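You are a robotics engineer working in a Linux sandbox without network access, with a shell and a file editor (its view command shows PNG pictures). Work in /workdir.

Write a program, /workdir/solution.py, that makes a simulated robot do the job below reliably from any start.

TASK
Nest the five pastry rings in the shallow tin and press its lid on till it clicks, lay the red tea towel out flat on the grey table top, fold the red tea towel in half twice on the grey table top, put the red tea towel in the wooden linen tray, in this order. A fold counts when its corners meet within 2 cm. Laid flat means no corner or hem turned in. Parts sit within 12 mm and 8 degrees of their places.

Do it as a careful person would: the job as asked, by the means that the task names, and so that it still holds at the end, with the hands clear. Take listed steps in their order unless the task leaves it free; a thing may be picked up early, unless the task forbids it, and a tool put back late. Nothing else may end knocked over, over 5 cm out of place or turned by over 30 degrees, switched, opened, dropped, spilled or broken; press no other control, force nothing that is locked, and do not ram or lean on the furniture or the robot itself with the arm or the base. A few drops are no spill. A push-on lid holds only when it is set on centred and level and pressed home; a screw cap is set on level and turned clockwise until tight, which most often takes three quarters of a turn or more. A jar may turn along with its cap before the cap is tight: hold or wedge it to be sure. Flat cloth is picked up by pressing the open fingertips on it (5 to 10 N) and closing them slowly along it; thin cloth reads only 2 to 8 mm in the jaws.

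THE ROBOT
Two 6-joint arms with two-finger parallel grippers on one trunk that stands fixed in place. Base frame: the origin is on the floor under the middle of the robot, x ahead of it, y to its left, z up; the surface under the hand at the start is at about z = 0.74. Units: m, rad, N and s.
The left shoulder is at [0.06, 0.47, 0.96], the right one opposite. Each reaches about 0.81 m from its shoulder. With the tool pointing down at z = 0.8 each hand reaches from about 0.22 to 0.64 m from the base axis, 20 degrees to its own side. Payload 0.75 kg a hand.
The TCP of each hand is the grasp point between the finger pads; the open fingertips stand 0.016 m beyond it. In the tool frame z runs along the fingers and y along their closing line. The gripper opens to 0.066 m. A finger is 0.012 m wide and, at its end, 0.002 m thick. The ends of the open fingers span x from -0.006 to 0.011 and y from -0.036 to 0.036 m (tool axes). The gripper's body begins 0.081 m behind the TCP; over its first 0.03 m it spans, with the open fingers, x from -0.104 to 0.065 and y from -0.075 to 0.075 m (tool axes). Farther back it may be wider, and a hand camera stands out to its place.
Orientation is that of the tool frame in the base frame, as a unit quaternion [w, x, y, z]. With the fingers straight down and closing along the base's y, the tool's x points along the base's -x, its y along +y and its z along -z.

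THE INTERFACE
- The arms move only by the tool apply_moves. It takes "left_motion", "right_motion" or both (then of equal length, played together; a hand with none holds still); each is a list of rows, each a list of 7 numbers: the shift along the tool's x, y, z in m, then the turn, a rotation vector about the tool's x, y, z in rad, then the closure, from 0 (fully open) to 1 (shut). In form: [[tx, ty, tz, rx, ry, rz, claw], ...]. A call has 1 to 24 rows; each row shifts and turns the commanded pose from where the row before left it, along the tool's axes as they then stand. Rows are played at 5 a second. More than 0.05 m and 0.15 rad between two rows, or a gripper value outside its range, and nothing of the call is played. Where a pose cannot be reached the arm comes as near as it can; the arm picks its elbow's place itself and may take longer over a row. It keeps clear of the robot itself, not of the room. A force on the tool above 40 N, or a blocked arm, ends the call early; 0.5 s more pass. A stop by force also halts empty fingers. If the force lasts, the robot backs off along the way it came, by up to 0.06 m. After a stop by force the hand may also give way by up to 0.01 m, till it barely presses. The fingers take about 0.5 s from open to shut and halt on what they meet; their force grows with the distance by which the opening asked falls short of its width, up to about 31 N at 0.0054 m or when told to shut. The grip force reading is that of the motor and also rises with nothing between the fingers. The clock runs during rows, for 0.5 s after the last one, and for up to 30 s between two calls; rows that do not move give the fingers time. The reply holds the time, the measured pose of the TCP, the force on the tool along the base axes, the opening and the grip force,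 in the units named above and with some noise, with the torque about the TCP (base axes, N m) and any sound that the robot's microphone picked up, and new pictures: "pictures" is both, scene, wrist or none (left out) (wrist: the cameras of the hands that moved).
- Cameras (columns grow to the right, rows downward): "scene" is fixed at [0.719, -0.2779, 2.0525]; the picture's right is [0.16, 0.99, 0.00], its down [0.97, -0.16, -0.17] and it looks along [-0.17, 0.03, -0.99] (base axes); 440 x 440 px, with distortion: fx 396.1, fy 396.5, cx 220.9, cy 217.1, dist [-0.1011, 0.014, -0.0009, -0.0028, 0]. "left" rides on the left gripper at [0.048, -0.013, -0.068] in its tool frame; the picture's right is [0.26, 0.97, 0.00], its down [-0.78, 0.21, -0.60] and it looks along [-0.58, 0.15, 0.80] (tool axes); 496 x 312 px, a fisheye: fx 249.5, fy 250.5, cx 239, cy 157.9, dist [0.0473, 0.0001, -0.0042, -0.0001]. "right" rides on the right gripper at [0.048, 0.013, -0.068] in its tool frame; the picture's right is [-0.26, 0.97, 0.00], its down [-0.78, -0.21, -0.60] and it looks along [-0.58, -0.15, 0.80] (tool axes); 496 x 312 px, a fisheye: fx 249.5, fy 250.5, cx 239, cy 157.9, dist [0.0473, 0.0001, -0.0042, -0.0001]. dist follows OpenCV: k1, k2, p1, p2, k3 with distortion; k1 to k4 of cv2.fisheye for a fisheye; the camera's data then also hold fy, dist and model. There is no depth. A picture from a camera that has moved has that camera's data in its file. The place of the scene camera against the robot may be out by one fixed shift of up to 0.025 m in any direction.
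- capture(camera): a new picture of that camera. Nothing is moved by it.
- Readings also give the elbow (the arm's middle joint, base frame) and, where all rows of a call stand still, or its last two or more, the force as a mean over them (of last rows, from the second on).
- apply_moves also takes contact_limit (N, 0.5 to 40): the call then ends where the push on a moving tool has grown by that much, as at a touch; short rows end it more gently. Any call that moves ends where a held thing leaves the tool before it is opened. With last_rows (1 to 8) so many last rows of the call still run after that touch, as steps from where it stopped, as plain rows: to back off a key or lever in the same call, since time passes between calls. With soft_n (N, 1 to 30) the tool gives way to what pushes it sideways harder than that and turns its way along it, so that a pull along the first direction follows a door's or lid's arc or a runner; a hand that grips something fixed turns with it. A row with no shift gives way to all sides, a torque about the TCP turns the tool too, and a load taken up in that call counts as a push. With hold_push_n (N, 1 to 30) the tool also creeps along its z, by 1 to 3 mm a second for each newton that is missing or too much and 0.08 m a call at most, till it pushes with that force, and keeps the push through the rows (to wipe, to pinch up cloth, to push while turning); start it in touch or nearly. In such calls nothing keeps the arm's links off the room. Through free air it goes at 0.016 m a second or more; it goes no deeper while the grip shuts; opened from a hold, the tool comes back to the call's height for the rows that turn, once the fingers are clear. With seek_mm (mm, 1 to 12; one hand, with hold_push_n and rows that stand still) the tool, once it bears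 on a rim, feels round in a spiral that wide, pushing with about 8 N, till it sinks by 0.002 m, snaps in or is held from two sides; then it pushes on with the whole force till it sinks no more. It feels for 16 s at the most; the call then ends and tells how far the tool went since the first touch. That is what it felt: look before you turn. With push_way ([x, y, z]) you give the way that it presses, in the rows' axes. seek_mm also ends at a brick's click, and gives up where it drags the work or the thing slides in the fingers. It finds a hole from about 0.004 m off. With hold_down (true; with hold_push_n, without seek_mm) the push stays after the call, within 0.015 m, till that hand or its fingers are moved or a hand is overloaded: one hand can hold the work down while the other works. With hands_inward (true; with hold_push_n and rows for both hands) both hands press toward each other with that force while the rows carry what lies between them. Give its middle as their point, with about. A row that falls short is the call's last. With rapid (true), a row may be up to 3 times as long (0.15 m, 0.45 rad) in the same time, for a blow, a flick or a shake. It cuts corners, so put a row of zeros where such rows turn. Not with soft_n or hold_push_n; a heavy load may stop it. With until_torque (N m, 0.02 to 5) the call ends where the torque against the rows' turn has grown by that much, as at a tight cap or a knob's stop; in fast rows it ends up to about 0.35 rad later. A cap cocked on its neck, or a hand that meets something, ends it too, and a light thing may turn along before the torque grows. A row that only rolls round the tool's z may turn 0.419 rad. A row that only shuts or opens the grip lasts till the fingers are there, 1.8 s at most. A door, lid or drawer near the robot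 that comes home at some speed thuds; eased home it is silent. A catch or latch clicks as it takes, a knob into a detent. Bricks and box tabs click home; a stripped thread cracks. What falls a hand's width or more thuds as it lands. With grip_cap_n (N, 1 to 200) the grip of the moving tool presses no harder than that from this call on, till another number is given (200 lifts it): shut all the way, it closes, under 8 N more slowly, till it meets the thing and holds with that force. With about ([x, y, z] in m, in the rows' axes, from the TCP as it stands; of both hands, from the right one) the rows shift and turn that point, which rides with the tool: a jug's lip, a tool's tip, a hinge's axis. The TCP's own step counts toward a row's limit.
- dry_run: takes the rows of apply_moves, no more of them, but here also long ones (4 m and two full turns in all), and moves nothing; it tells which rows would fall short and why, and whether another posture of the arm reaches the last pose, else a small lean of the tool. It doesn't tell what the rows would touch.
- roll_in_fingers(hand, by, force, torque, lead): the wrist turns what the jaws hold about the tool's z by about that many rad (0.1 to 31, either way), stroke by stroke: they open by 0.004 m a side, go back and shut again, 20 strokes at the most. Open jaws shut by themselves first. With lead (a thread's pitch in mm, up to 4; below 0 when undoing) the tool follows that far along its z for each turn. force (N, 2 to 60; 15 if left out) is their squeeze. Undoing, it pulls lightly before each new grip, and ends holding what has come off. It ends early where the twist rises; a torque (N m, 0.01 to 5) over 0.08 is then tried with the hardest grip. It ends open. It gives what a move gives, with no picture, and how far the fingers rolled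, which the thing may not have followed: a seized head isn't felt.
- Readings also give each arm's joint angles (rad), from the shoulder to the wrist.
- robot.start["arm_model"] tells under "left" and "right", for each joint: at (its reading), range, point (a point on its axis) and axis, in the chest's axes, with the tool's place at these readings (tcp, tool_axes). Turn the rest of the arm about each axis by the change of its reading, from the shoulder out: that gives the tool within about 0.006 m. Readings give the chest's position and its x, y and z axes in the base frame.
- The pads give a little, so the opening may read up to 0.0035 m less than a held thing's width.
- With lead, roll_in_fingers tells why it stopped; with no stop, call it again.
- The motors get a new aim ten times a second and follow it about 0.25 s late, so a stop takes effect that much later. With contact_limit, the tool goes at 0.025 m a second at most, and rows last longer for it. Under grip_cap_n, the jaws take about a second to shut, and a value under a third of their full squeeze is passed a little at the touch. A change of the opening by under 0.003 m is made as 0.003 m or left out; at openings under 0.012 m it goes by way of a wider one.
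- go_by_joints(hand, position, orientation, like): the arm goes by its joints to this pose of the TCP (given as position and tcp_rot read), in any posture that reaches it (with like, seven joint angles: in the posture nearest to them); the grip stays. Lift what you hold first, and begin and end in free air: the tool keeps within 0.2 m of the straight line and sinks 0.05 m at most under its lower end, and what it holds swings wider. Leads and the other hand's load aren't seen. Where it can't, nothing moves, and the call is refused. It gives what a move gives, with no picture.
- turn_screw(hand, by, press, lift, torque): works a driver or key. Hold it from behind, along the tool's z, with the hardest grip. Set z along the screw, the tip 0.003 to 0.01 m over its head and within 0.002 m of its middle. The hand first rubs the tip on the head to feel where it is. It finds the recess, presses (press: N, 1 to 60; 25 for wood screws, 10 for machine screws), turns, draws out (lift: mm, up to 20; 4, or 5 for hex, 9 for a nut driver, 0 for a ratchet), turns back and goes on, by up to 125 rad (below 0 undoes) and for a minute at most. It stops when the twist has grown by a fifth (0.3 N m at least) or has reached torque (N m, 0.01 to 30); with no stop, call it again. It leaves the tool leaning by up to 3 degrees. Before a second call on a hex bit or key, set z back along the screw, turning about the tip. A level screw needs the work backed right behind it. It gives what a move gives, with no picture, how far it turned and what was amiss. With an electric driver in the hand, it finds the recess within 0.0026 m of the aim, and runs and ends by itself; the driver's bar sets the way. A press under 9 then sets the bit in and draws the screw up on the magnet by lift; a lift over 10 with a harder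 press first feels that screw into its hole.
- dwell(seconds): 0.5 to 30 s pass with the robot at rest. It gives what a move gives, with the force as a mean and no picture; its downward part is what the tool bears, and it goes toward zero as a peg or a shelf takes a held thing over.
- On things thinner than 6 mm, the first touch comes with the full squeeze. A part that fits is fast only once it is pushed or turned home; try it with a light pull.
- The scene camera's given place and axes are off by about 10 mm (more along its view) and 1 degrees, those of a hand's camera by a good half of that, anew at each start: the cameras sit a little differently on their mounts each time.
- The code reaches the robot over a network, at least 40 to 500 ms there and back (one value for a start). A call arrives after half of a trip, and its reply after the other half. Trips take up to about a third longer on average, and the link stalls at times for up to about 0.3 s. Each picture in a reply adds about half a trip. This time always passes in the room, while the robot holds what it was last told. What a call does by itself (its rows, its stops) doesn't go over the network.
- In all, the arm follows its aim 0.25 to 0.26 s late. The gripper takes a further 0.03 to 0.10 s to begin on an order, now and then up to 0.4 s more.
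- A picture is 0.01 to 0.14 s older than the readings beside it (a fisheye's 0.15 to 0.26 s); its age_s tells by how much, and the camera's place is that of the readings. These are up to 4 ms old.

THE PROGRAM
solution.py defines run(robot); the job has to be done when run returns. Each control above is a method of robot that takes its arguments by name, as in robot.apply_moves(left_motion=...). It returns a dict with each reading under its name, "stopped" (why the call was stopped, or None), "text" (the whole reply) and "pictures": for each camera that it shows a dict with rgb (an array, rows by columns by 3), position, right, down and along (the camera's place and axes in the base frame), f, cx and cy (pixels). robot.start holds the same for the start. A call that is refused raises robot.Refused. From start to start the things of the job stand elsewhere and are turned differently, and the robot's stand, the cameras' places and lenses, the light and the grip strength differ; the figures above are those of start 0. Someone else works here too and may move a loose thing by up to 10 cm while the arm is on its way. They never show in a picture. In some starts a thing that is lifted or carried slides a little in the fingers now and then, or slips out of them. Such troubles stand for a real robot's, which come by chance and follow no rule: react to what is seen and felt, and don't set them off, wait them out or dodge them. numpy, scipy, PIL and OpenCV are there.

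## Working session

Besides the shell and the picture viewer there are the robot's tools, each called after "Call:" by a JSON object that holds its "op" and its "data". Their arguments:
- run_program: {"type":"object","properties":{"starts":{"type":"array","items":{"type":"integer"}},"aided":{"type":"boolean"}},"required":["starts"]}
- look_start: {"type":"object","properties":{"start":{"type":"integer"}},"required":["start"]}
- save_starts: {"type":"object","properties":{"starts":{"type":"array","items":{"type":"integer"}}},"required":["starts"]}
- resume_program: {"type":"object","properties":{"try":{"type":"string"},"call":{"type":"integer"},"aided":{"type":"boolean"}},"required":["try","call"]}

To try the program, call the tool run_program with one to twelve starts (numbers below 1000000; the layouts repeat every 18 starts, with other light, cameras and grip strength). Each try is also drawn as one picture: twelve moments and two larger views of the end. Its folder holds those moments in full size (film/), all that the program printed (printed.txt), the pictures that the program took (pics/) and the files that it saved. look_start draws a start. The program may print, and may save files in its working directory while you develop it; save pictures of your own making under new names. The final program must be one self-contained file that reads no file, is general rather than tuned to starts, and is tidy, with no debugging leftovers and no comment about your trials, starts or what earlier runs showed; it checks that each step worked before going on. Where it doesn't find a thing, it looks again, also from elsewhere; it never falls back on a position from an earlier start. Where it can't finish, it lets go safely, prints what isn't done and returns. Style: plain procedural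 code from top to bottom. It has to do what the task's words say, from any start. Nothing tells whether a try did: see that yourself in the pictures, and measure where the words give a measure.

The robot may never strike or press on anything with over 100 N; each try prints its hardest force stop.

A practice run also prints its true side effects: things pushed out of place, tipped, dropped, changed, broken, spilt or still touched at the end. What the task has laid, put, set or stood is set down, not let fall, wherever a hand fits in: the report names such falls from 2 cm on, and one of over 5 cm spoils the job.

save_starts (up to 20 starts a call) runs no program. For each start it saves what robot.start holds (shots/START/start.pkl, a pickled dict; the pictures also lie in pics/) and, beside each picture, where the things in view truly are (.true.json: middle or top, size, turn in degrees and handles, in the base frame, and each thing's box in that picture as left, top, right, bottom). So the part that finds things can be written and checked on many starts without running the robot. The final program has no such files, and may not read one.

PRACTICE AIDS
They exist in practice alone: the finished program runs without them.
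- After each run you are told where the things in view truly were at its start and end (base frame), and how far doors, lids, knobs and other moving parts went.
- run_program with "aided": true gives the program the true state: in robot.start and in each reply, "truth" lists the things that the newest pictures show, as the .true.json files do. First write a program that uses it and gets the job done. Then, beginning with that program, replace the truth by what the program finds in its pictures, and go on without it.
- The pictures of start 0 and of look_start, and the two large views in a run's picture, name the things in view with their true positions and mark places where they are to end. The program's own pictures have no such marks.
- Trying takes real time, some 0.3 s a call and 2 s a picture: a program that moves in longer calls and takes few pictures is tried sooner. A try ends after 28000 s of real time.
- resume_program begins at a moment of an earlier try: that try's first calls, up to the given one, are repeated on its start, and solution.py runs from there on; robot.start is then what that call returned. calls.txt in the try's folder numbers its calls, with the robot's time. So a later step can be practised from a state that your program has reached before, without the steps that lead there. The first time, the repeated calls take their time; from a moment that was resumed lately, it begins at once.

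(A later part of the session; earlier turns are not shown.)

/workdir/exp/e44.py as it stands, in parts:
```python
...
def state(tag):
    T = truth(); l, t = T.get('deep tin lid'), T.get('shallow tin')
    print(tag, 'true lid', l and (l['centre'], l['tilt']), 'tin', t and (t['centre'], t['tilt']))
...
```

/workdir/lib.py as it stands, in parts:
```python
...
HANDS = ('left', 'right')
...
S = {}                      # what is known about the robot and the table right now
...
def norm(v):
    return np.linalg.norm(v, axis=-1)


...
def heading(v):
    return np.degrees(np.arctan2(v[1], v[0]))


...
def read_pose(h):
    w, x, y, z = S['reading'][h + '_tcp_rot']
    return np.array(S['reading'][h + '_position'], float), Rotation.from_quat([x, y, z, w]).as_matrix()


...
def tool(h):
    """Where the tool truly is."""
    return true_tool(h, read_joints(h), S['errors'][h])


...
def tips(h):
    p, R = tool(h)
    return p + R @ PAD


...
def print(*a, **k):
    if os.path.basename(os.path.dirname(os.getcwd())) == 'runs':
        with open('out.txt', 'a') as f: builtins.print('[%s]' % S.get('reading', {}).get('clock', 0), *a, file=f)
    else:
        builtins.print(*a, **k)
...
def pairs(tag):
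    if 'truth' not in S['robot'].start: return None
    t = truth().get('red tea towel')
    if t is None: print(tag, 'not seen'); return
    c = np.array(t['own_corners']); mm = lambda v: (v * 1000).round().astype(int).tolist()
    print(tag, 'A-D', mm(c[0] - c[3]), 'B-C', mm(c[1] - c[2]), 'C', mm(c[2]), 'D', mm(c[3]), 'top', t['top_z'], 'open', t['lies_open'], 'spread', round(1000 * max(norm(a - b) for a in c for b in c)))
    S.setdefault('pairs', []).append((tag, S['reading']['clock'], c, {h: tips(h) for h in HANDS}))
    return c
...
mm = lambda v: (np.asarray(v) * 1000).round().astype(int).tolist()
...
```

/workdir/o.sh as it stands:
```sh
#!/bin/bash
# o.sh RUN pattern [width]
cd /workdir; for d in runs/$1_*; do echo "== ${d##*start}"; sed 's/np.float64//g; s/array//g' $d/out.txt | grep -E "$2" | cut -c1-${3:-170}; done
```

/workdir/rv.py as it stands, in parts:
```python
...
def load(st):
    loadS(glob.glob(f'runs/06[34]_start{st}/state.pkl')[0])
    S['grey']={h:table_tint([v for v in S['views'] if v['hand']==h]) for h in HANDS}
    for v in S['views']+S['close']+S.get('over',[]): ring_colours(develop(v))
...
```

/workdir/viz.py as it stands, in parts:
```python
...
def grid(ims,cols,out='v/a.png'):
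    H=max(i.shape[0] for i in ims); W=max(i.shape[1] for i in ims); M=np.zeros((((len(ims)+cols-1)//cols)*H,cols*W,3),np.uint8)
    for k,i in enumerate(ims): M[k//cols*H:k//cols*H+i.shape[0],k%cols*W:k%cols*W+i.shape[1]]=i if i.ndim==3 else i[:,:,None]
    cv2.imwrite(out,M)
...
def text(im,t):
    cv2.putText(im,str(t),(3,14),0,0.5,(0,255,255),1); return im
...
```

```bash
cd /workdir && for s in 36 38 40 41 45 47 51; do echo == $s; grep -E 'corners fold 1|scraped|drawn in|half over|^\[[0-9.]+\] over|stripes' runs/120_start$s/out.txt | grep -v MARK | cut -c1-220 | sed -n '2,9p'; done
```

```text
== 36
[151.2] corners fold 1 {'left': ([0.2159, -0.0185, 0.743], -40, 0.94), 'right': ([0.2203, -0.3651, 0.743], 44, 0.94)}
[164.6] corners fold 1 {'left': ([0.2457, -0.0145, 0.743], -44, 0.93), 'right': ([0.2434, -0.3623, 0.743], 44, 0.94)}
[189.7] scraped [1, 1] [('left', 0.0021, 32.3), ('right', 0.0024, 32.2)]
[189.7] stripes 0 0
[189.7] scraped 1 A-D [-449, -15, 28] B-C [-451, 44, 34] C [722, -371, 745] D [722, -31, 741] top 0.784 open 0.91 spread 555
[193.4] drawn in A-D [-319, -36, 208] B-C [-335, 31, 207] C [543, -358, 745] D [528, -9, 745] top 0.967 open 0.7 spread 503
[197.6] half over A-D [-93, -35, 95] B-C [-102, 34, 92] C [543, -359, 745] D [528, -9, 745] top 0.857 open 0.54 spread 350
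[203.3] over A-D [-37, -24, 29] B-C [-25, 45, 22] C [543, -359, 744] D [529, -9, 744] top 0.793 open 0.51 spread 350
== 38
[155.3] corners fold 1 {'left': ([0.2043, 0.014, 0.743], -39, 0.95), 'right': ([0.2028, -0.3295, 0.743], 41, 0.91)}
[166.9] corners fold 1 {'left': ([0.2487, 0.021, 0.743], -48, 0.96), 'right': ([0.2196, -0.3233, 0.743], 42, 0.97)}
[179.6] corners fold 1 {'left': ([0.2305, 0.0088, 0.743], -42, 0.97), 'right': ([0.2438, -0.3355, 0.743], 49, 0.97)}
[206.7] scraped [1, 1] [('left', 0.0022, 33.0), ('right', 0.0019, 33.1)]
[206.7] stripes 0 0
[206.7] scraped 1 A-D [-459, -37, 42] B-C [-444, 42, 22] C [708, -343, 745] D [709, 7, 746] top 0.792 open 0.93 spread 556
[211.1] drawn in A-D [-342, -54, 215] B-C [-344, 19, 194] C [558, -327, 745] D [538, 21, 746] top 0.967 open 0.71 spread 514
[215.0] half over A-D [-104, -44, 94] B-C [-110, 31, 80] C [558, -327, 745] D [538, 21, 746] top 0.851 open 0.52 spread 349
== 40
[155.1] corners fold 1 {'left': ([0.235, 0.0614, 0.743], -42, 0.96), 'right': ([0.2354, -0.2852, 0.743], 44, 0.9)}
[181.3] scraped [1, 1] [('left', 0.002, 32.9), ('right', 0.0023, 32.6)]
[181.3] stripes 0 0
[181.3] scraped 1 A-D [-473, -20, 36] B-C [-469, 45, 35] C [732, -300, 744] D [737, 51, 741] top 0.789 open 0.97 spread 574
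[185.3] drawn in A-D [-330, -15, 209] B-C [-328, 50, 211] C [536, -304, 744] D [534, 47, 741] top 0.961 open 0.69 spread 515
[189.5] half over A-D [-105, -19, 106] B-C [-97, 57, 99] C [536, -304, 744] D [534, 47, 741] top 0.865 open 0.49 spread 364
[195.1] over A-D [-42, -28, 42] B-C [-47, 48, 25] C [549, -303, 745] D [533, 48, 741] top 0.802 open 0.46 spread 351
[308.3] scraped [1, 2] [('left', 0.0027, 33.2), ('right', 0.0023, 32.8)]
== 41
[137.8] corners fold 1 {'left': ([0.254, 0.0788, 0.743], -42, 0.89), 'right': ([0.2589, -0.2624, 0.743], 48, 0.89)}
[160.3] scraped [1, 1] [('left', 0.002, 32.7), ('right', 0.002, 33.0)]
[160.3] stripes 0 0
[160.3] scraped 1 A-D [-465, -45, 38] B-C [-466, 31, 29] C [754, -259, 741] D [750, 93, 741] top 0.793 open 0.97 spread 563
[164.1] drawn in A-D [-320, -42, 210] B-C [-336, 28, 202] C [548, -261, 741] D [530, 90, 741] top 0.966 open 0.71 spread 504
[168.3] half over A-D [-97, -37, 98] B-C [-111, 32, 89] C [548, -261, 741] D [530, 90, 741] top 0.854 open 0.55 spread 351
[173.8] over A-D [-38, -29, 36] B-C [-34, 39, 17] C [548, -261, 741] D [531, 90, 741] top 0.788 open 0.51 spread 351
[267.7] scraped [2, 2] [('left', 0.003, 14.9), ('right', 0.0025, 33.1)]
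== 45
[155.8] corners fold 1 {'left': ([0.24, 0.0239, 0.743], -43, 0.97), 'right': ([0.2448, -0.3216, 0.743], 39, 0.91)}
[181.3] scraped [1, 1] [('left', 0.0021, 32.5), ('right', 0.0018, 33.5)]
[181.3] stripes 0 0
[181.3] scraped 1 A-D [-472, -33, 27] B-C [-472, 32, 39] C [753, -328, 746] D [749, 22, 749] top 0.789 open 0.98 spread 573
[185.4] drawn in A-D [-327, -19, 201] B-C [-325, 45, 212] C [538, -342, 746] D [537, 7, 749] top 0.96 open 0.69 spread 508
[189.7] half over A-D [-100, -18, 91] B-C [-95, 52, 100] C [538, -342, 746] D [537, 7, 749] top 0.851 open 0.52 spread 359
[195.9] over A-D [-38, -21, 20] B-C [-31, 40, 27] C [538, -342, 746] D [537, 7, 749] top 0.784 open 0.5 spread 349
[303.7] scraped [1, 1] [('left', 0.0027, 32.8), ('right', 0.0024, 33.1)]
== 47
[177.0] scraped [1, 1] [('left', 0.002, 32.9), ('right', 0.002, 33.1)]
[232.9] corners fold 1 {'left': ([0.2479, 0.0459, 0.743], -44, 0.95), 'right': ([0.2332, -0.2964, 0.743], 37, 0.91)}
[256.5] scraped [1, 1] [('left', 0.002, 32.6), ('right', 0.002, 33.2)]
[256.5] stripes 0 0
[256.5] scraped 1 A-D [-477, -10, 30] B-C [-465, 63, 43] C [730, -330, 745] D [747, 21, 744] top 0.79 open 0.98 spread 573
[260.6] drawn in A-D [-329, -14, 202] B-C [-331, 58, 211] C [534, -323, 745] D [541, 27, 745] top 0.96 open 0.68 spread 507
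[264.7] half over A-D [-108, -21, 87] B-C [-97, 61, 102] C [534, -323, 745] D [541, 27, 745] top 0.856 open 0.5 spread 355
[270.4] over A-D [-37, -31, 30] B-C [-53, 48, 29] C [562, -323, 745] D [539, 27, 746] top 0.796 open 0.47 spread 351
== 51
[149.0] corners fold 1 {'left': ([0.252, 0.0266, 0.743], -42, 0.96), 'right': ([0.24, -0.3218, 0.743], 41, 0.96)}
[173.8] scraped [1, 2] [('left', 0.002, 30.8), ('right', 0.002, 30.9)]
[173.8] stripes 0 0
[173.8] scraped 1 A-D [-468, 3, 32] B-C [-471, 45, 29] C [746, -330, 741] D [746, -7, 755] top 0.791 open 0.96 spread 572
[177.7] drawn in A-D [-332, -23, 225] B-C [-324, 38, 201] C [539, -324, 741] D [542, 23, 741] top 0.966 open 0.7 spread 514
[181.9] half over A-D [-99, -13, 114] B-C [-92, 38, 86] C [539, -324, 741] D [542, 23, 741] top 0.855 open 0.54 spread 366
[187.3] over A-D [-37, -8, 49] B-C [-26, 38, 13] C [541, -324, 741] D [543, 23, 741] top 0.79 open 0.52 spread 347
[280.8] scraped [2, 2] [('left', 0.0026, 31.0), ('right', 0.0026, 31.6)]
```

```bash
cd /workdir && ./o.sh 120 'flat\?|opened towel|swung|FOLD1|far corner|excess|STACK|Error|short|left off' 200 | sed -n '/== 47/,$p'; cat pt.py; cat pc.py
```

```text
== 47
[110.5] swung far 0.644 towel [[0.515, 0.004, 1.023], [0.527, -0.285, 1.032], [0.743, -0.334, 0.745], [0.753, 0.015, 0.745]] open 0.5 top 1.035
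[119.2] opened towel [[0.248, 0.026, 0.741], [0.266, -0.298, 0.743], [0.74, -0.335, 0.745], [0.754, 0.015, 0.744]] open 0.99 top 0.763
[149.3] flat? [[0.243, 0.017], [0.243, -0.305], [0.746, -0.336], [0.763, 0.012]] sides [0.323 0.504 0.349 0.521] filled [1.   0.86 1.   1.  ] area 1.00 scores [0.92 0.75 0.94 0.94]
[189.8] swung far 0.644 towel [[0.52, 0.001, 1.021], [0.506, -0.275, 1.036], [0.764, -0.345, 0.745], [0.781, 0.005, 0.745]] open 0.56 top 1.036
[198.4] opened towel [[0.246, 0.034, 0.741], [0.247, -0.3, 0.745], [0.738, -0.334, 0.745], [0.751, 0.018, 0.745]] open 1.0 top 0.754
[228.9] flat? [[0.247, 0.047], [0.232, -0.299], [0.739, -0.336], [0.762, 0.015]] sides [0.347 0.508 0.351 0.515] filled [1. 1. 1. 1.] area 1.01 scores [0.93 0.89 0.93 0.95]
[264.7] far corner left 0.041 [551, 25, 743] [2, -12, 0]
[264.7] far corner right 0.048 [543, -326, 743] [2, -15, 0]
[264.7] excess 2 span 288
[275.5] left off A-D [5, -32, 3] B-C [-52, 47, 29] C [563, -329, 746] D [542, 24, 741] top 0.778 open 0.48 spread 354
[288.8] FOLD1 A-D [4, -30, 3] B-C [-41, 19, 26] C [563, -330, 745] D [542, 22, 741] top 0.771 open 0.48 spread 353
[387.7] far corner 2 [472, -247, 746] from guess [-1, -28, 0] upper [6, 3, 0]
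[399.5] left off A-D [-32, -6, 3] B-C [169, -44, 3] C [267, -167, 754] D [489, -213, 741] top 0.783 open 0.27 spread 227
[415.8] STACK FOLD2 A,B,C from D [[-21, -3, 3], [-42, -6, 5], [-222, 39, 14]] spread 226 xy 225
[469.9] STACK spun A,B,C from D [[-1, -22, 3], [-1, -43, 6], [-69, -212, 2]] spread 223 xy 223
[474.2] Error lse {h: claw for h in goals}, **options)
    if S['reading']['clock'] > S.get('limit', 1e9): raise RuntimeError('time limit')
RuntimeError: time limit
== 48
[118.6] swung far 0.641 towel [[0.523, 0.009, 1.024], [0.522, -0.287, 1.022], [0.786, -0.321, 0.744], [0.704, 0.011, 0.741]] open 0.52 top 1.031
[127.6] opened towel [[0.25, 0.037, 0.741], [0.252, -0.3, 0.75], [0.753, -0.311, 0.744], [0.678, 0.021, 0.741]] open 0.98 top 0.759
[158.9] flat? [[0.235, 0.034], [0.247, -0.312], [0.752, -0.303], [0.706, 0.054]] sides [0.346 0.505 0.359 0.471] filled [1. 1. 1. 1.] area 0.99 scores [0.92 0.9  0.92 0.87]
[202.3] swung far 0.641 towel [[0.526, 0.013, 1.026], [0.525, -0.282, 1.039], [0.726, -0.326, 0.741], [0.733, 0.016, 0.741]] open 0.52 top 1.041
[211.3] opened towel [[0.24, 0.03, 0.741], [0.247, -0.305, 0.741], [0.672, -0.319, 0.741], [0.676, 0.024, 0.741]] open 0.94 top 0.753
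[242.3] flat? [[0.235, 0.049], [0.264, -0.311], [0.7, -0.318], [0.706, 0.039]] sides [0.361 0.437 0.356 0.471] filled [1. 1. 1. 1.] area 0.94 scores [0.96 0.71 0.91 0.93]
[276.1] a move fell short: stopped in row 6 (left hand): the held thing left the tool; the commanded pose is now the measured one
[294.5] swung far 0.641 towel [[0.522, 0.01, 1.022], [0.515, -0.276, 1.015], [0.746, -0.343, 0.741], [0.735, -0.01, 0.741]] open 0.55 top 1.036
[303.8] opened towel [[0.245, 0.035, 0.741], [0.25, -0.295, 0.741], [0.738, -0.336, 0.741], [0.681, -0.007, 0.741]] open 0.98 top 0.761
[334.7] flat? [[0.228, 0.022], [0.231, -0.296], [0.737, -0.327], [0.717, 0.022]] sides [0.318 0.508 0.349 0.489] filled [1. 1. 1. 1.] area 0.99 scores [0.95 0.78 0.9  0.78]
[334.7] Error Traceback (most recent call last):
== 51
[107.4] swung far 0.645 towel [[0.529, 0.015, 1.008], [0.526, -0.277, 1.017], [0.752, -0.315, 0.741], [0.79, -0.022, 0.752]] open 0.52 top 1.043
[115.9] opened towel [[0.257, 0.022, 0.754], [0.256, -0.312, 0.741], [0.752, -0.331, 0.741], [0.751, -0.01, 0.76]] open 0.99 top 0.762
[144.9] flat? [[0.251, 0.028], [0.24, -0.321], [0.753, -0.336], [0.778, -0.011]] sides [0.349 0.513 0.327 0.528] filled [1. 1. 1. 1.] area 1.01 scores [0.92 0.94 0.9  0.89]
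[181.9] far corner left 0.061 [548, 20, 743] [5, -4, 0]
[181.9] far corner right 0.049 [542, -329, 743] [2, 2, 0]
[181.9] excess 0 span 286
[191.9] left off A-D [6, -4, 1] B-C [-25, 38, 15] C [541, -324, 741] D [544, 26, 741] top 0.774 open 0.52 spread 350
[209.6] FOLD1 A-D [6, -4, 1] B-C [6, 11, 15] C [537, -327, 741] D [544, 26, 741] top 0.76 open 0.52 spread 353
[268.1] a move fell short: ["row 1 (row 1: the arm would meet the robot's body; short by 0.001 m and 0.052 rad)"]
[275.5] a move fell short: stopped in row 6 (right hand): the held thing left the tool; the commanded pose is now the measured one
[286.8] far corner 2 [475, -214, 746] from guess [1, 2, 0] upper [6, 2, 0]
[298.1] left off A-D [-2, -8, 1] B-C [-10, -13, 31] C [442, -177, 761] D [493, -202, 741] top 0.792 open 0.26 spread 80
[310.5] STACK FOLD2 A,B,C from D [[-1, -8, 1], [18, -3, 0], [-6, -2, 16]] spread 29 xy 24
[363.0] STACK spun A,B,C from D [[7, -4, 0], [11, 13, 0], [3, -11, 15]] spread 29 xy 25
[414.1] STACK gripped A,B,C from D [[7, -4, 0], [12, 12, 0], [3, -11, 15]] spread 29 xy 25
[420.9] STACK laid A,B,C from D [[8, -2, 1], [8, 7, 15], [5, -24, 8]] spread 32 xy 31
[424.6] STACK TRAY A,B,C from D [[8, -2, 1], [8, 7, 14], [5, -24, 8]] spread 32 xy 31
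import sys,glob,pickle
from viz import *
# pt.py cols scale 'tag[:hand],tag..' RUN...   (turned upright, last of each tag and hand)
cols=int(sys.argv[1]); sc=float(sys.argv[2]); ims=[]
for r in sys.argv[4:]:
  for d in sorted(glob.glob('runs/%s*'%r)):
    P=pickle.load(open(d+'/state.pkl','rb'))['pics']
    for t in sys.argv[3].split(','):
        tag,_,hand=t.partition(':'); m=[p for p in P if p.get('tag')==tag and p['hand'].startswith(hand)]
        im=m[-1]['rgb'][:312,:,::-1] if m else np.zeros((312,496,3),np.uint8)
        ims.append(text(cv2.resize(np.ascontiguousarray(im[::-1,::-1]),None,fx=sc,fy=sc,interpolation=cv2.INTER_AREA if sc<1 else cv2.INTER_CUBIC),'%s %s'%(d[5:].replace('_start','/'),t)))
grid(ims,cols)
import sys,glob,pickle
from lib import *
from viz import *
# pc.py cols size 'tag:hand:corner,..' RUN... : rectified crops round a true corner, with the true corners marked
cols=int(sys.argv[1]); size=float(sys.argv[2]); ims=[]; step=size*2/330
for r in sys.argv[4:]:
  for d in sorted(glob.glob('runs/%s*'%r)):
    st=pickle.load(open(d+'/state.pkl','rb')); P=st['pics']
    for t in sys.argv[3].split(','):
        tag,hand,k=t.split(':'); m=[p for p in P if p.get('tag')==tag and p['hand'].startswith(hand)]
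        if not m: ims.append(np.zeros((330,330,3),np.uint8)); continue
        v=m[-1]; pr=min(st['pairs'],key=lambda q:abs(q[1]-v['clock'])); c=pr[2]; o=c['ABCD'.index(k)]; mid=o+0.55*size*unit(at_height(c.mean(0)-o,0)+1e-9)*(norm(c.mean(0)-o)>0.05)
        G=plane(mid-size,mid+size-1e-9,0.745,step)[:330,:330]; im=np.ascontiguousarray(sample(v['rgb'],project(v,G))[::-1,::-1,::-1])
        for n,q in zip('ABCD',c):
            q=on_plane(v,project(v,q),0.745); px=tuple(int(x) for x in (329-((q[:2]-G[0,0,:2])/step))[::-1])
            cv2.circle(im,px,2,(255,255,0),-1); cv2.putText(im,n,(px[0]+3,px[1]-3),0,0.4,(255,255,0),1)
        ims.append(text(im,'%s %s'%(d[5:].replace('_start','/'),t)))
grid(ims,cols)
```

```bash
cd /workdir && python3 pt.py 4 0.8 'half over fold 1:right,over fold 1:right,after 1:right,after 1:left' 120_start38 120_start40 120_start47 120_start45
```

```text
(no output)
```

View /workdir/v/a.png

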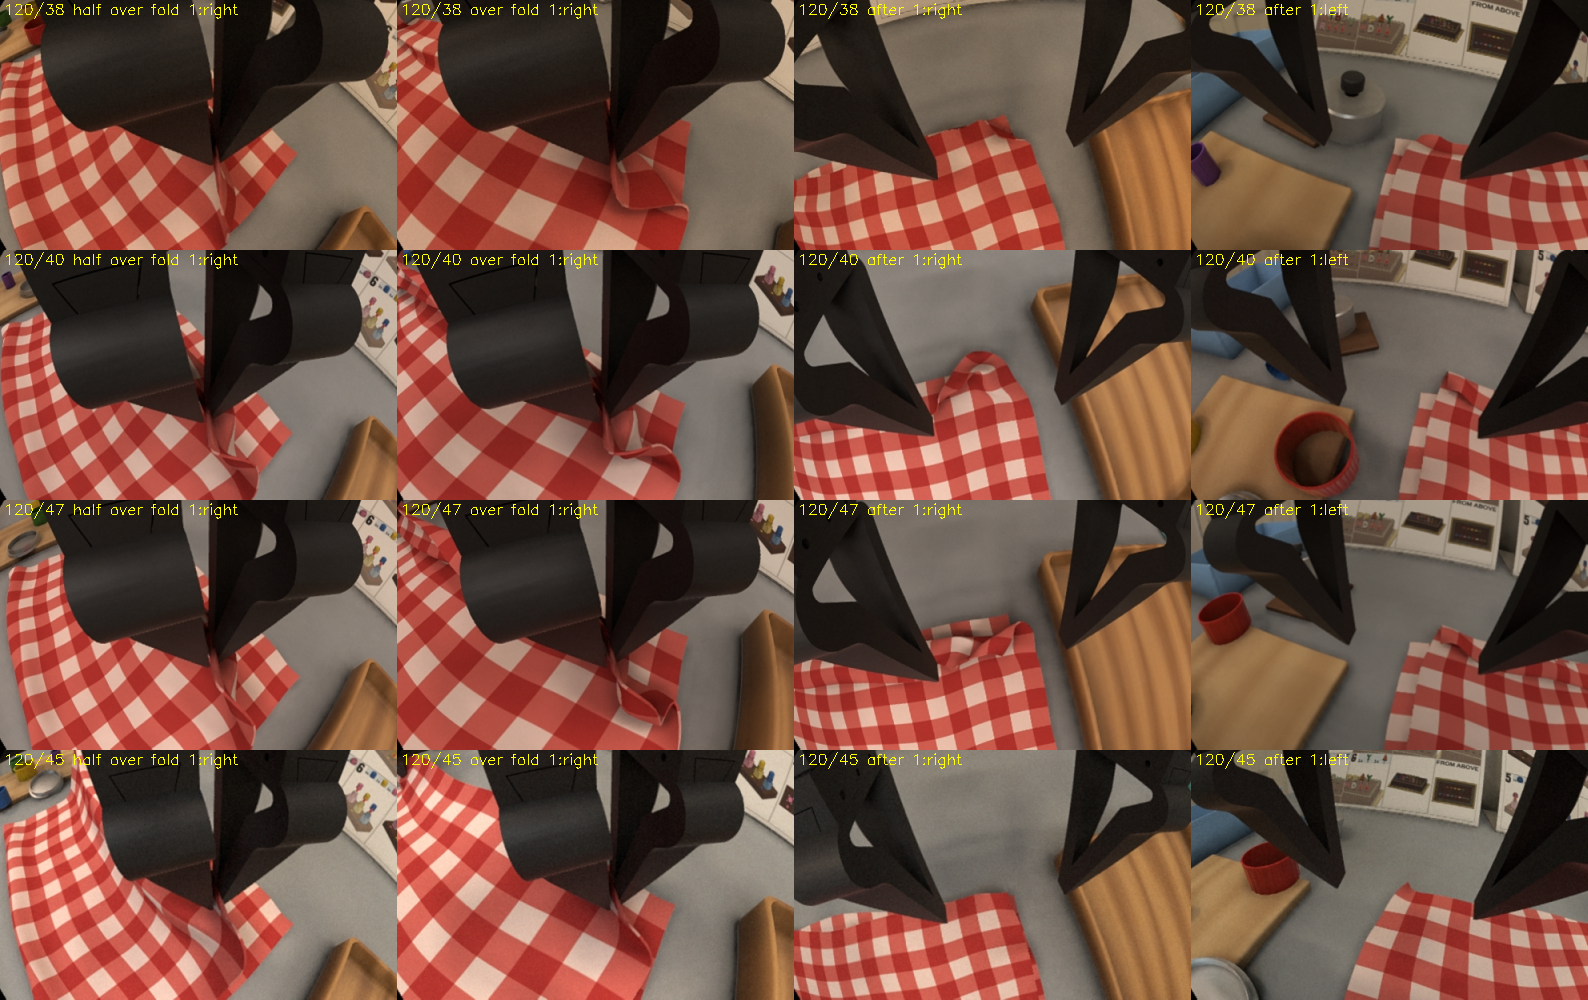

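```bash
cd /workdir && cat > t130.py <<'E'
import sys,glob,pickle
from lib import *
for r in sys.argv[1:]:
  for d in sorted(glob.glob('runs/%s*'%r)):
    st=pickle.load(open(d+'/state.pkl','rb')); log=pickle.load(open(d+'/log.pkl','rb')); S.update(st)
    P=st.get('pairs',[])
    sc=[p for p in P if p[0]=='scraped 1']
    if not sc: continue
    t=sc[0][1]; pre=[p for p in P if p[0]=='fold 1'][-1]
    ent=[l for l in log if l['control']!='capture' and l['r'].get('clock',0)<=t+0.01]
    S['reading']={}
    for l in ent[:-1]: S['reading'].update(l['r'])
    s=d[5:]
    for k,h in enumerate(HANDS):
        p,R=tool(h); s+=' | %s z %s yaw %.0f tip %s corner %s tail %s'%(h[0],R[:,2].round(2),heading(R[:,1]),mm(tips(h)),mm(pre[2][k]),mm(sc[0][2][k]-sc[0][3][h]))
    print(s)
    for tag in ('drawn in','half over','over'):
        q=[p for p in P if p[0]==tag][0]
        print('    ',tag,[mm(q[2][k]-q[3][h]) for k,h in enumerate(HANDS)],'span',mm(norm(q[3]['left']-q[3]['right'])),'hands',[mm(q[3][h]) for h in HANDS],'C,D',mm(q[2][2:,:2]))
E
python3 t130.py 120
```

```text
120_start36 | l z [-0.02 -0.1  -0.99] yaw -43 tip [281, -47, 742] corner [244, -16, 741] tail [-5, 0, 6] | r z [-0.07  0.18 -0.98] yaw -137 tip [276, -330, 742] corner [244, -360, 750] tail [-5, 2, 11]
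     drawn in [[-6, -1, 6], [-7, 3, 10]] span 286 hands [[215, -44, 947], [215, -330, 942]] C,D [[543, -358], [528, -9]]
     half over [[-2, 2, 8], [-2, 6, 10]] span 286 hands [[437, -46, 832], [443, -331, 827]] C,D [[543, -359], [528, -9]]
     over [[-3, 3, 7], [0, 6, 10]] span 285 hands [[495, -36, 766], [518, -320, 756]] C,D [[543, -359], [529, -9]]
120_start37 | l z [-0.02 -0.12 -0.99] yaw -42 tip [280, 32, 741] corner [243, 68, 741] tail [-4, 3, 3] | r z [ 0.05  0.05 -1.  ] yaw -137 tip [284, -249, 742] corner [258, -273, 752] tail [0, 3, 15]
     drawn in [[-4, 3, 2], [-1, 3, 14]] span 283 hands [[215, 31, 940], [220, -252, 943]] C,D [[551, -289], [542, 63]]
     half over [[-2, 3, 3], [-3, 7, 16]] span 280 hands [[437, 34, 828], [449, -246, 829]] C,D [[551, -289], [542, 63]]
     over [[-2, 6, 3], [-4, 8, 16]] span 282 hands [[539, 48, 769], [522, -233, 758]] C,D [[550, -289], [560, 64]]
120_start38 | l z [-0.23 -0.36 -0.9 ] yaw -43 tip [263, -22, 743] corner [224, 9, 746] tail [-15, -9, 15] | r z [-0.08  0.17 -0.98] yaw -131 tip [275, -301, 744] corner [238, -337, 741] tail [-11, 1, -2]
     drawn in [[-19, -12, 10], [-11, 1, -3]] span 289 hands [[215, -21, 951], [225, -309, 942]] C,D [[558, -327], [538, 21]]
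     half over [[2, -11, 12], [-5, 2, -3]] span 287 hands [[432, -12, 828], [453, -298, 828]] C,D [[558, -327], [538, 21]]
     over [[4, -4, 13], [-5, 2, -2]] span 285 hands [[503, -5, 762], [532, -289, 754]] C,D [[582, -322], [536, 23]]
120_start40 | l z [-0.14 -0.23 -0.96] yaw -42 tip [265, 32, 739] corner [235, 58, 741] tail [-4, -2, 11] | r z [-0.09  0.16 -0.98] yaw -136 tip [267, -255, 740] corner [237, -282, 751] tail [-4, 0, 13]
     drawn in [[-6, -4, 10], [-7, 2, 12]] span 291 hands [[210, 36, 940], [215, -256, 943]] C,D [[536, -304], [534, 47]]
     half over [[-1, -4, 13], [-5, 2, 14]] span 282 hands [[430, 32, 834], [444, -249, 829]] C,D [[536, -304], [534, 47]]
     over [[0, -3, 13], [-3, 1, 15]] span 280 hands [[491, 23, 770], [505, -256, 755]] C,D [[549, -303], [533, 48]]
120_start41 | l z [ 0.05 -0.04 -1.  ] yaw -43 tip [288, 46, 741] corner [255, 80, 741] tail [-5, 2, 9] | r z [ 0.04  0.05 -1.  ] yaw -132 tip [289, -229, 741] corner [263, -263, 741] tail [-2, 0, 1]
     drawn in [[-5, 1, 9], [-2, 0, 0]] span 280 hands [[215, 47, 942], [214, -233, 943]] C,D [[548, -261], [530, 90]]
     half over [[-3, 4, 9], [-6, 1, 1]] span 279 hands [[436, 49, 830], [443, -230, 829]] C,D [[548, -261], [530, 90]]
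     over [[-3, 7, 8], [-6, 2, 0]] span 279 hands [[496, 54, 769], [520, -224, 758]] C,D [[548, -261], [531, 90]]
120_start44 | l z [-0.01 -0.12 -0.99] yaw -41 tip [281, 45, 741] corner [241, 76, 741] tail [-7, -1, 1] | r z [-0.03  0.1  -0.99] yaw -137 tip [284, -241, 743] corner [249, -271, 741] tail [-5, -1, -2]
     drawn in [[-8, -1, 1], [-5, -1, -2]] span 287 hands [[215, 44, 942], [221, -243, 944]] C,D [[540, -285], [539, 66]]
     half over [[-5, 0, 2], [-6, 0, -1]] span 287 hands [[436, 48, 830], [451, -238, 828]] C,D [[540, -285], [539, 66]]
     over [[-5, 1, 2], [-6, 2, 0]] span 288 hands [[508, 35, 767], [518, -253, 757]] C,D [[545, -285], [539, 66]]
120_start45 | l z [-0.08 -0.17 -0.98] yaw -43 tip [277, -9, 740] corner [240, 21, 741] tail [-2, -3, 8] | r z [-0.02  0.1  -0.99] yaw -141 tip [281, -293, 742] corner [250, -322, 752] tail [-1, -3, 17]
     drawn in [[-4, -3, 7], [-3, -2, 16]] span 285 hands [[214, -9, 943], [216, -295, 942]] C,D [[538, -342], [537, 7]]
     half over [[0, -4, 9], [-3, 0, 17]] span 283 hands [[437, -7, 831], [446, -290, 829]] C,D [[538, -342], [537, 7]]
     over [[1, -1, 9], [-2, -1, 17]] span 289 hands [[498, -13, 760], [509, -301, 756]] C,D [[538, -342], [537, 7]]
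120_start47 | l z [-0.02 -0.1  -0.99] yaw -45 tip [278, 11, 740] corner [242, 47, 741] tail [-9, 0, 5] | r z [-0.16  0.31 -0.94] yaw -144 tip [272, -269, 744] corner [234, -292, 754] tail [-7, 1, 18]
     drawn in [[-10, -1, 4], [-13, 5, 16]] span 284 hands [[222, 14, 943], [216, -270, 940]] C,D [[534, -323], [541, 27]]
     half over [[-7, 1, 4], [-6, 10, 18]] span 277 hands [[440, 5, 828], [443, -272, 829]] C,D [[534, -323], [541, 27]]
     over [[-5, 2, 5], [-5, 10, 18]] span 279 hands [[507, -6, 771], [514, -285, 756]] C,D [[562, -323], [539, 27]]
120_start51 | l z [ 0.06 -0.06 -1.  ] yaw -43 tip [285, -6, 740] corner [252, 29, 749] tail [-6, -2, 29] | r z [-0.05  0.19 -0.98] yaw -138 tip [274, -290, 743] corner [244, -319, 741] tail [0, 4, -1]
     drawn in [[-6, -2, 29], [0, 3, -1]] span 291 hands [[216, 2, 937], [215, -289, 943]] C,D [[539, -324], [542, 23]]
     half over [[6, 13, 26], [2, 6, -1]] span 290 hands [[437, -3, 829], [445, -292, 828]] C,D [[539, -324], [542, 23]]
     over [[1, 21, 25], [3, 7, -1]] span 287 hands [[505, -6, 765], [512, -293, 755]] C,D [[541, -324], [543, 23]]
```

```bash
cd /workdir && cat > ps.py <<'E'
import sys,glob,pickle
from viz import *
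# ps.py cols 'tag,tag' RUN... : scene crops at the moments of pairs(tag)
cols=int(sys.argv[1]); ims=[]
from lib import *
for r in sys.argv[3:]:
  for d in sorted(glob.glob('runs/%s*'%r)):
    st=pickle.load(open(d+'/state.pkl','rb')); log=pickle.load(open(d+'/log.pkl','rb'))
    caps=[l for l in log if l['control']=='capture' and 'scene' in l['r'].get('pictures',{})]
    for t in sys.argv[2].split(','):
        tag,_,k=t.partition('#'); q=[p for p in st['pairs'] if p[0]==tag]
        if not q: ims.append(np.zeros((330,330,3),np.uint8)); continue
        q=q[int(k or 0)]; l=min(caps,key=lambda l:abs(l['r'].get('clock',0)-q[1])); pic=l['r']['pictures']['scene']
        c=q[2].mean(0); v=c-np.array(pic['position']); u=np.array([v@pic['right'],v@pic['down']])/(v@pic['along'])*pic['f']+[pic['cx'],pic['cy']]
        M=np.array([[2.2,0,165-2.2*u[0]],[0,2.2,165-2.2*u[1]]]); im=cv2.warpAffine(np.ascontiguousarray(pic['rgb'][:,:,::-1]),M,(330,330),flags=cv2.INTER_CUBIC)
        ims.append(text(np.ascontiguousarray(im[::-1,::-1]),'%s %s'%(d[5:].replace('_start','/'),t)))
grid(ims,cols)
E
python3 ps.py 5 'scraped 1,drawn in,half over,over,FOLD1' 120_start38 120_start40 120_start47 120_start45
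```

```text
(no output)
```

View /workdir/v/a.png

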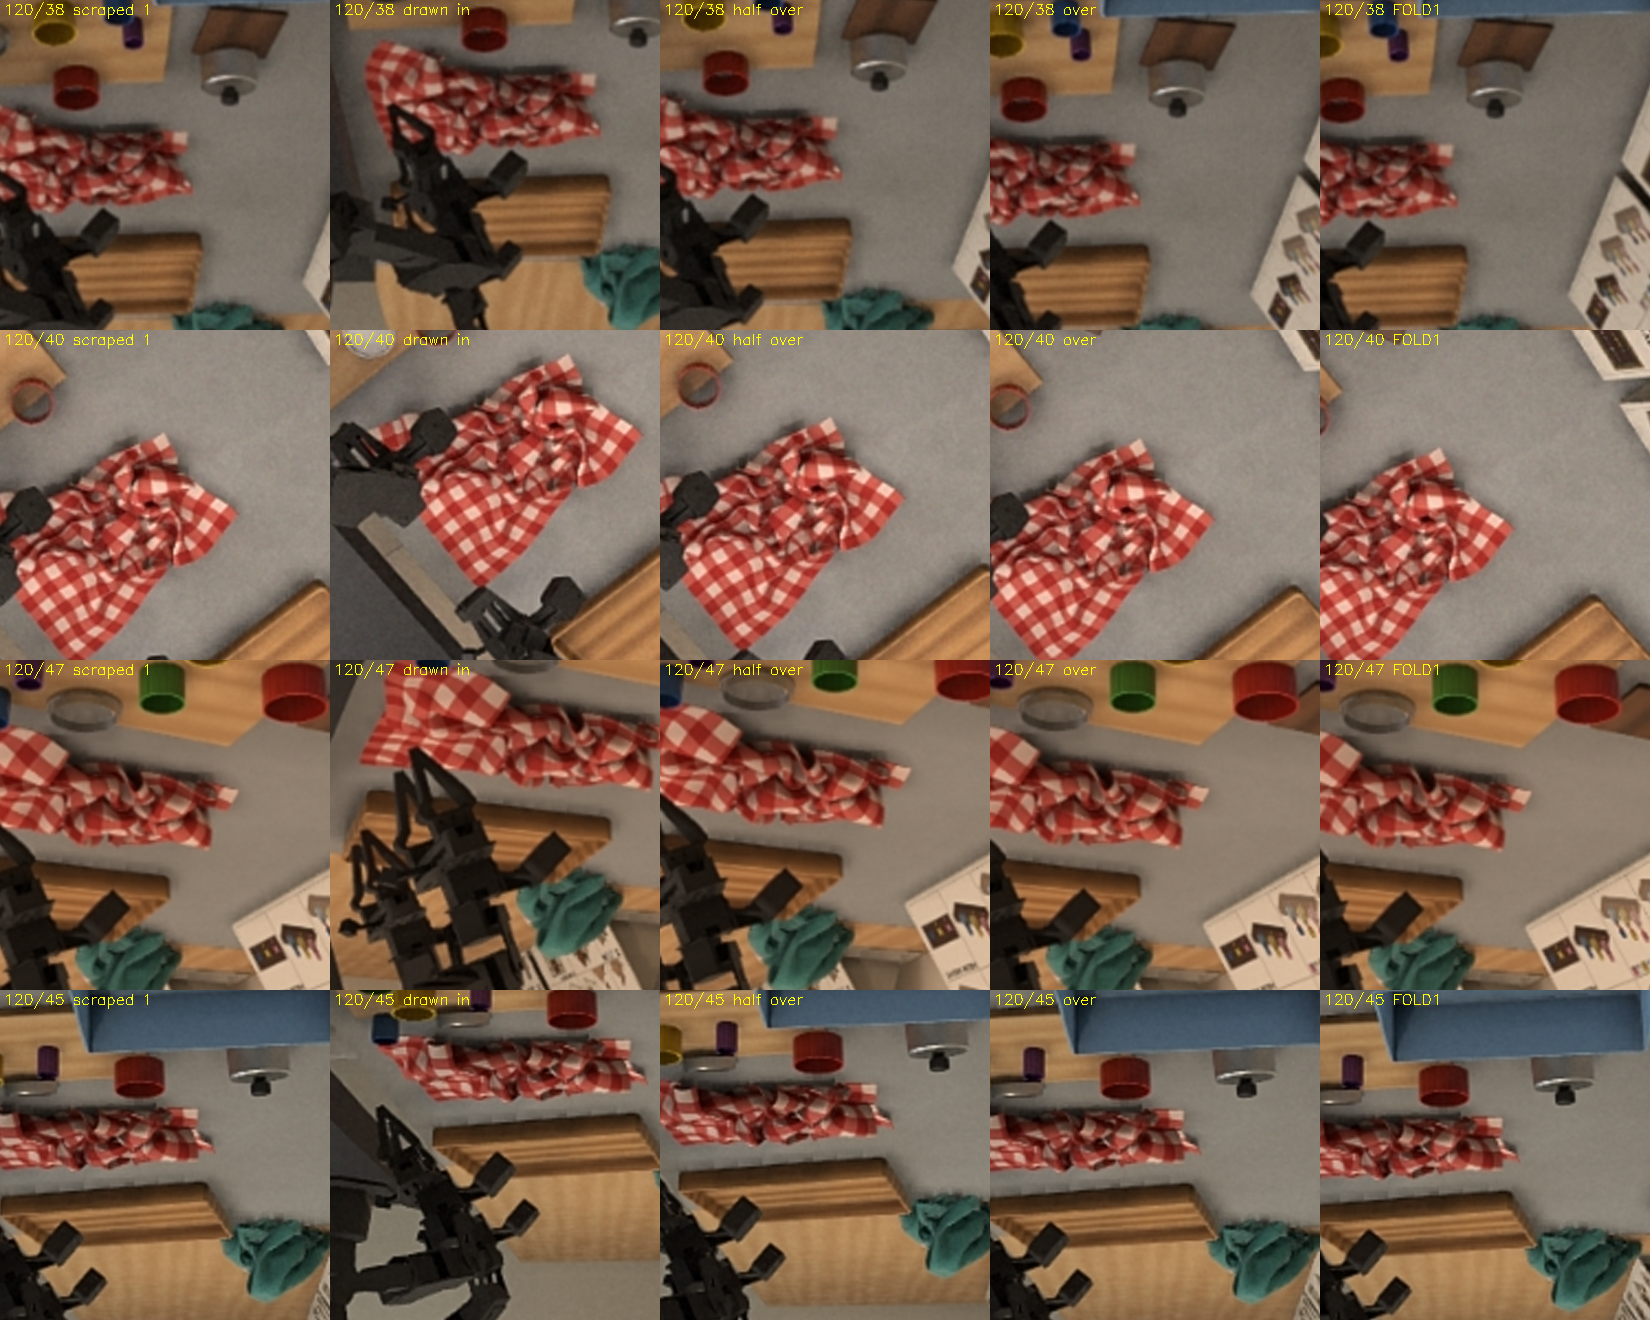

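```bash
cd /workdir && python3 - <<'E'
s=open('ps.py').read()
s=s.replace("    caps=[l for l in log if l['control']=='capture' and 'scene' in l['r'].get('pictures',{})]\n","""    caps=[]; t0=0
    for l in log:
        if l['control']=='capture' and 'scene' in l['r'].get('pictures',{}): caps.append(dict(l,t=t0))
        elif l['control']!='capture': t0=l['r'].get('clock',t0)
""").replace("abs(l['r'].get('clock',0)-q[1])","abs(l['t']-q[1])")
open('ps.py','w').write(s)
E
python3 ps.py 5 'scraped 1,drawn in,half over,over,FOLD1' 120_start38 120_start40 120_start47 120_start45
```

```text
(no output)
```

View /workdir/v/a.png

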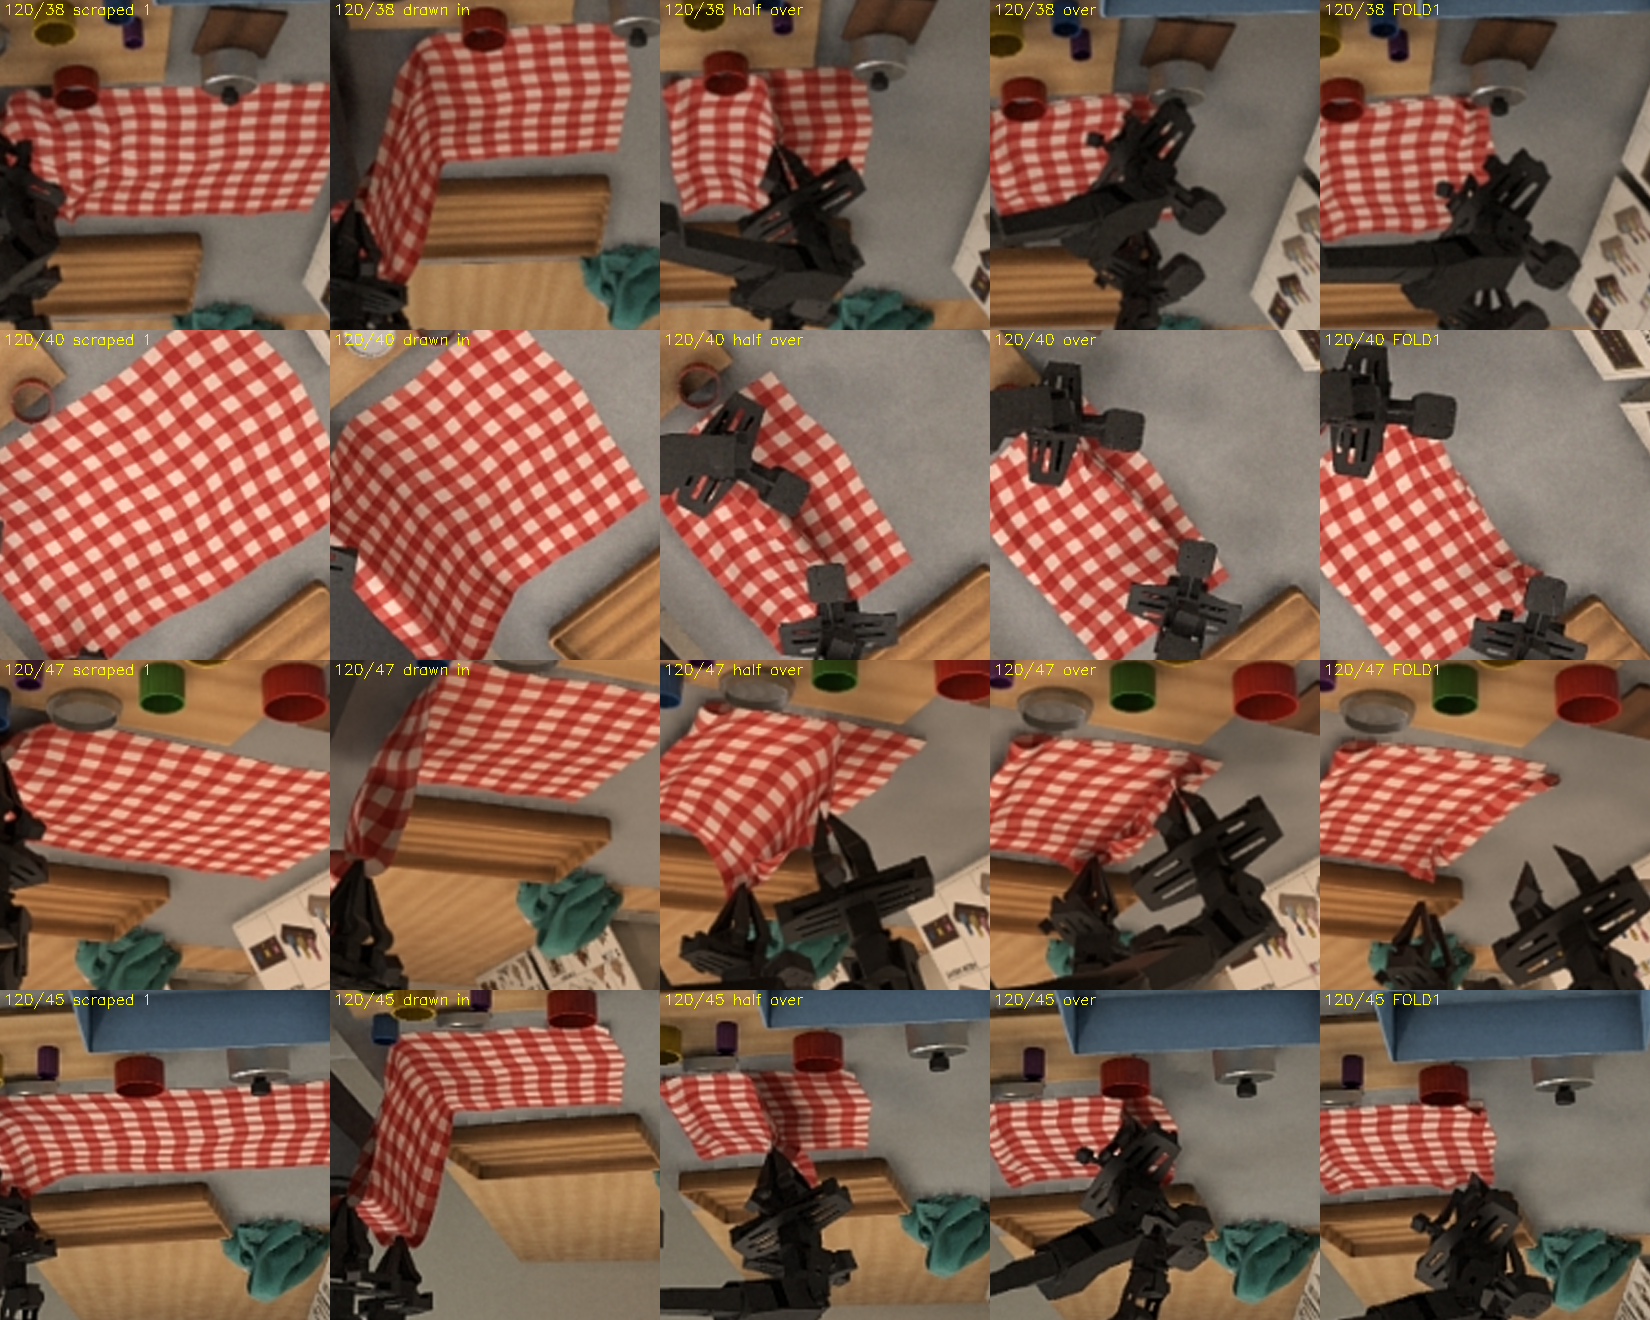

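```bash
cd /workdir && cat > t131.py <<'E'
import sys,glob,pickle,re
from lib import *
for r in sys.argv[1:]:
  for d in sorted(glob.glob('runs/%s*'%r)):
    st=pickle.load(open(d+'/state.pkl','rb')); P=st.get('pairs',[])
    i=[k for k,p in enumerate(P) if p[0]=='scraped 2']
    if not i: continue
    P0=P[i[0]-1]; P=P[i[0]:]; g=lambda t:[p for p in P if p[0]==t][0]
    m=re.search(r'far corner 2 (\[.*?\]) from guess \[.*?\] upper (\[.*?\])',open(d+'/out.txt').read()); outer=np.array(eval(m[1]))/1e3; up=np.array(eval(m[2]))/1e3
    D0=g('half over')[2][3]; f=lambda v: mm(v[:2])
    print(d[5:],'outer-D',f(outer-D0),'A-D',f(g('half over')[2][0]-D0),'upper-A',f(outer+up-g('half over')[2][0]),'| D moved: over',f(g('over')[2][3]-D0),'down',f(g('down')[2][3]-D0),'end',f(g('FOLD2')[2][3]-D0))
    t=g('down')[3]['right']
    print('      before: C-tip',f(P0[2][2]-g('scraped 2')[3]['right']),'B-C',f(P0[2][1]-P0[2][2]),'| scraped C-tip',mm(g('scraped 2')[2][2]-g('scraped 2')[3]['right']),'B-tip',mm(g('scraped 2')[2][1]-g('scraped 2')[3]['right']),'| end C-pin',f(g('FOLD2')[2][2]-t),'B-pin',f(g('FOLD2')[2][1]-t),'D-pin',f(g('FOLD2')[2][3]-t),'A-pin',f(g('FOLD2')[2][0]-t))
E
python3 t131.py 120; python3 pc.py 6 0.06 'fold 2:right:C,half over fold 2:right:D,after 2:right:D' 120_start36 120_start37 120_start38 120_start41 120_start44 120_start45 120_start51 120_start40
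```

```text
120_start36 outer-D [5, -9] A-D [-3, -7] upper-A [11, -3] | D moved: over [3, 1] down [-1, -2] end [-2, -4]
      before: C-tip [-35, -31] B-C [9, -6] | scraped C-tip [-13, 4, 19] B-tip [-2, -2, 28] | end C-pin [19, 3] B-pin [29, -22] D-pin [29, -15] A-pin [28, -23]
120_start37 outer-D [14, -8] A-D [9, -1] upper-A [7, -8] | D moved: over [1, 1] down [1, -2] end [-3, -8]
      before: C-tip [-30, -35] B-C [31, -4] | scraped C-tip [-1, 2, 23] B-tip [15, -16, 28] | end C-pin [28, -20] B-pin [-3, -32] D-pin [19, -28] A-pin [32, -31]
120_start38 outer-D [11, 1] A-D [-23, -14] upper-A [29, 0] | D moved: over [0, -1] down [0, -5] end [-5, -8]
      before: C-tip [-28, -44] B-C [11, 27] | scraped C-tip [-9, -3, 26] B-tip [-13, 2, 5] | end C-pin [21, -28] B-pin [29, -26] D-pin [25, -24] A-pin [6, -46]
120_start40 outer-D [-16, -31] A-D [-22, -14] upper-A [12, -14] | D moved: over [4, 0] down [5, -7] end [6, -7]
      before: C-tip [-27, -21] B-C [28, -18] | scraped C-tip [-29, -12, -21] B-tip [-1, -2, 4] | end C-pin [-194, 65] B-pin [6, -8] D-pin [60, 0] A-pin [48, -12]
120_start41 outer-D [1, -17] A-D [-15, -8] upper-A [17, -11] | D moved: over [-2, -2] down [-7, -5] end [-9, -7]
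      before: C-tip [-32, -31] B-C [4, -5] | scraped C-tip [-9, 5, 15] B-tip [-2, -1, 35] | end C-pin [21, -17] B-pin [25, -32] D-pin [31, -13] A-pin [25, -27]
120_start44 outer-D [2, -7] A-D [-9, -3] upper-A [14, -6] | D moved: over [6, 4] down [6, -1] end [0, -6]
      before: C-tip [-38, -36] B-C [14, 5] | scraped C-tip [-3, -3, 17] B-tip [-3, -6, 36] | end C-pin [16, -31] B-pin [29, -41] D-pin [36, -23] A-pin [35, -29]
120_start45 outer-D [3, 3] A-D [-8, 1] upper-A [13, 1] | D moved: over [4, 0] down [0, -5] end [-2, -9]
      before: C-tip [-33, -37] B-C [8, -2] | scraped C-tip [-9, 2, 24] B-tip [0, -4, 18] | end C-pin [33, -20] B-pin [35, -27] D-pin [36, -29] A-pin [37, -32]
120_start47 outer-D [-16, -34] A-D [-31, -6] upper-A [21, -25] | D moved: over [1, 0] down [0, 0] end [13, -10]
      before: C-tip [-18, -34] B-C [7, 44] | scraped C-tip [0, -8, 8] B-tip [-13, 11, 4] | end C-pin [-156, 37] B-pin [24, -8] D-pin [66, -2] A-pin [45, -5]
120_start51 outer-D [-4, -15] A-D [-3, -7] upper-A [5, -6] | D moved: over [13, -3] down [16, -7] end [17, -8]
      before: C-tip [-34, -23] B-C [12, -4] | scraped C-tip [-5, 7, 0] B-tip [1, 5, 35] | end C-pin [51, -22] B-pin [75, -23] D-pin [57, -20] A-pin [56, -28]
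```

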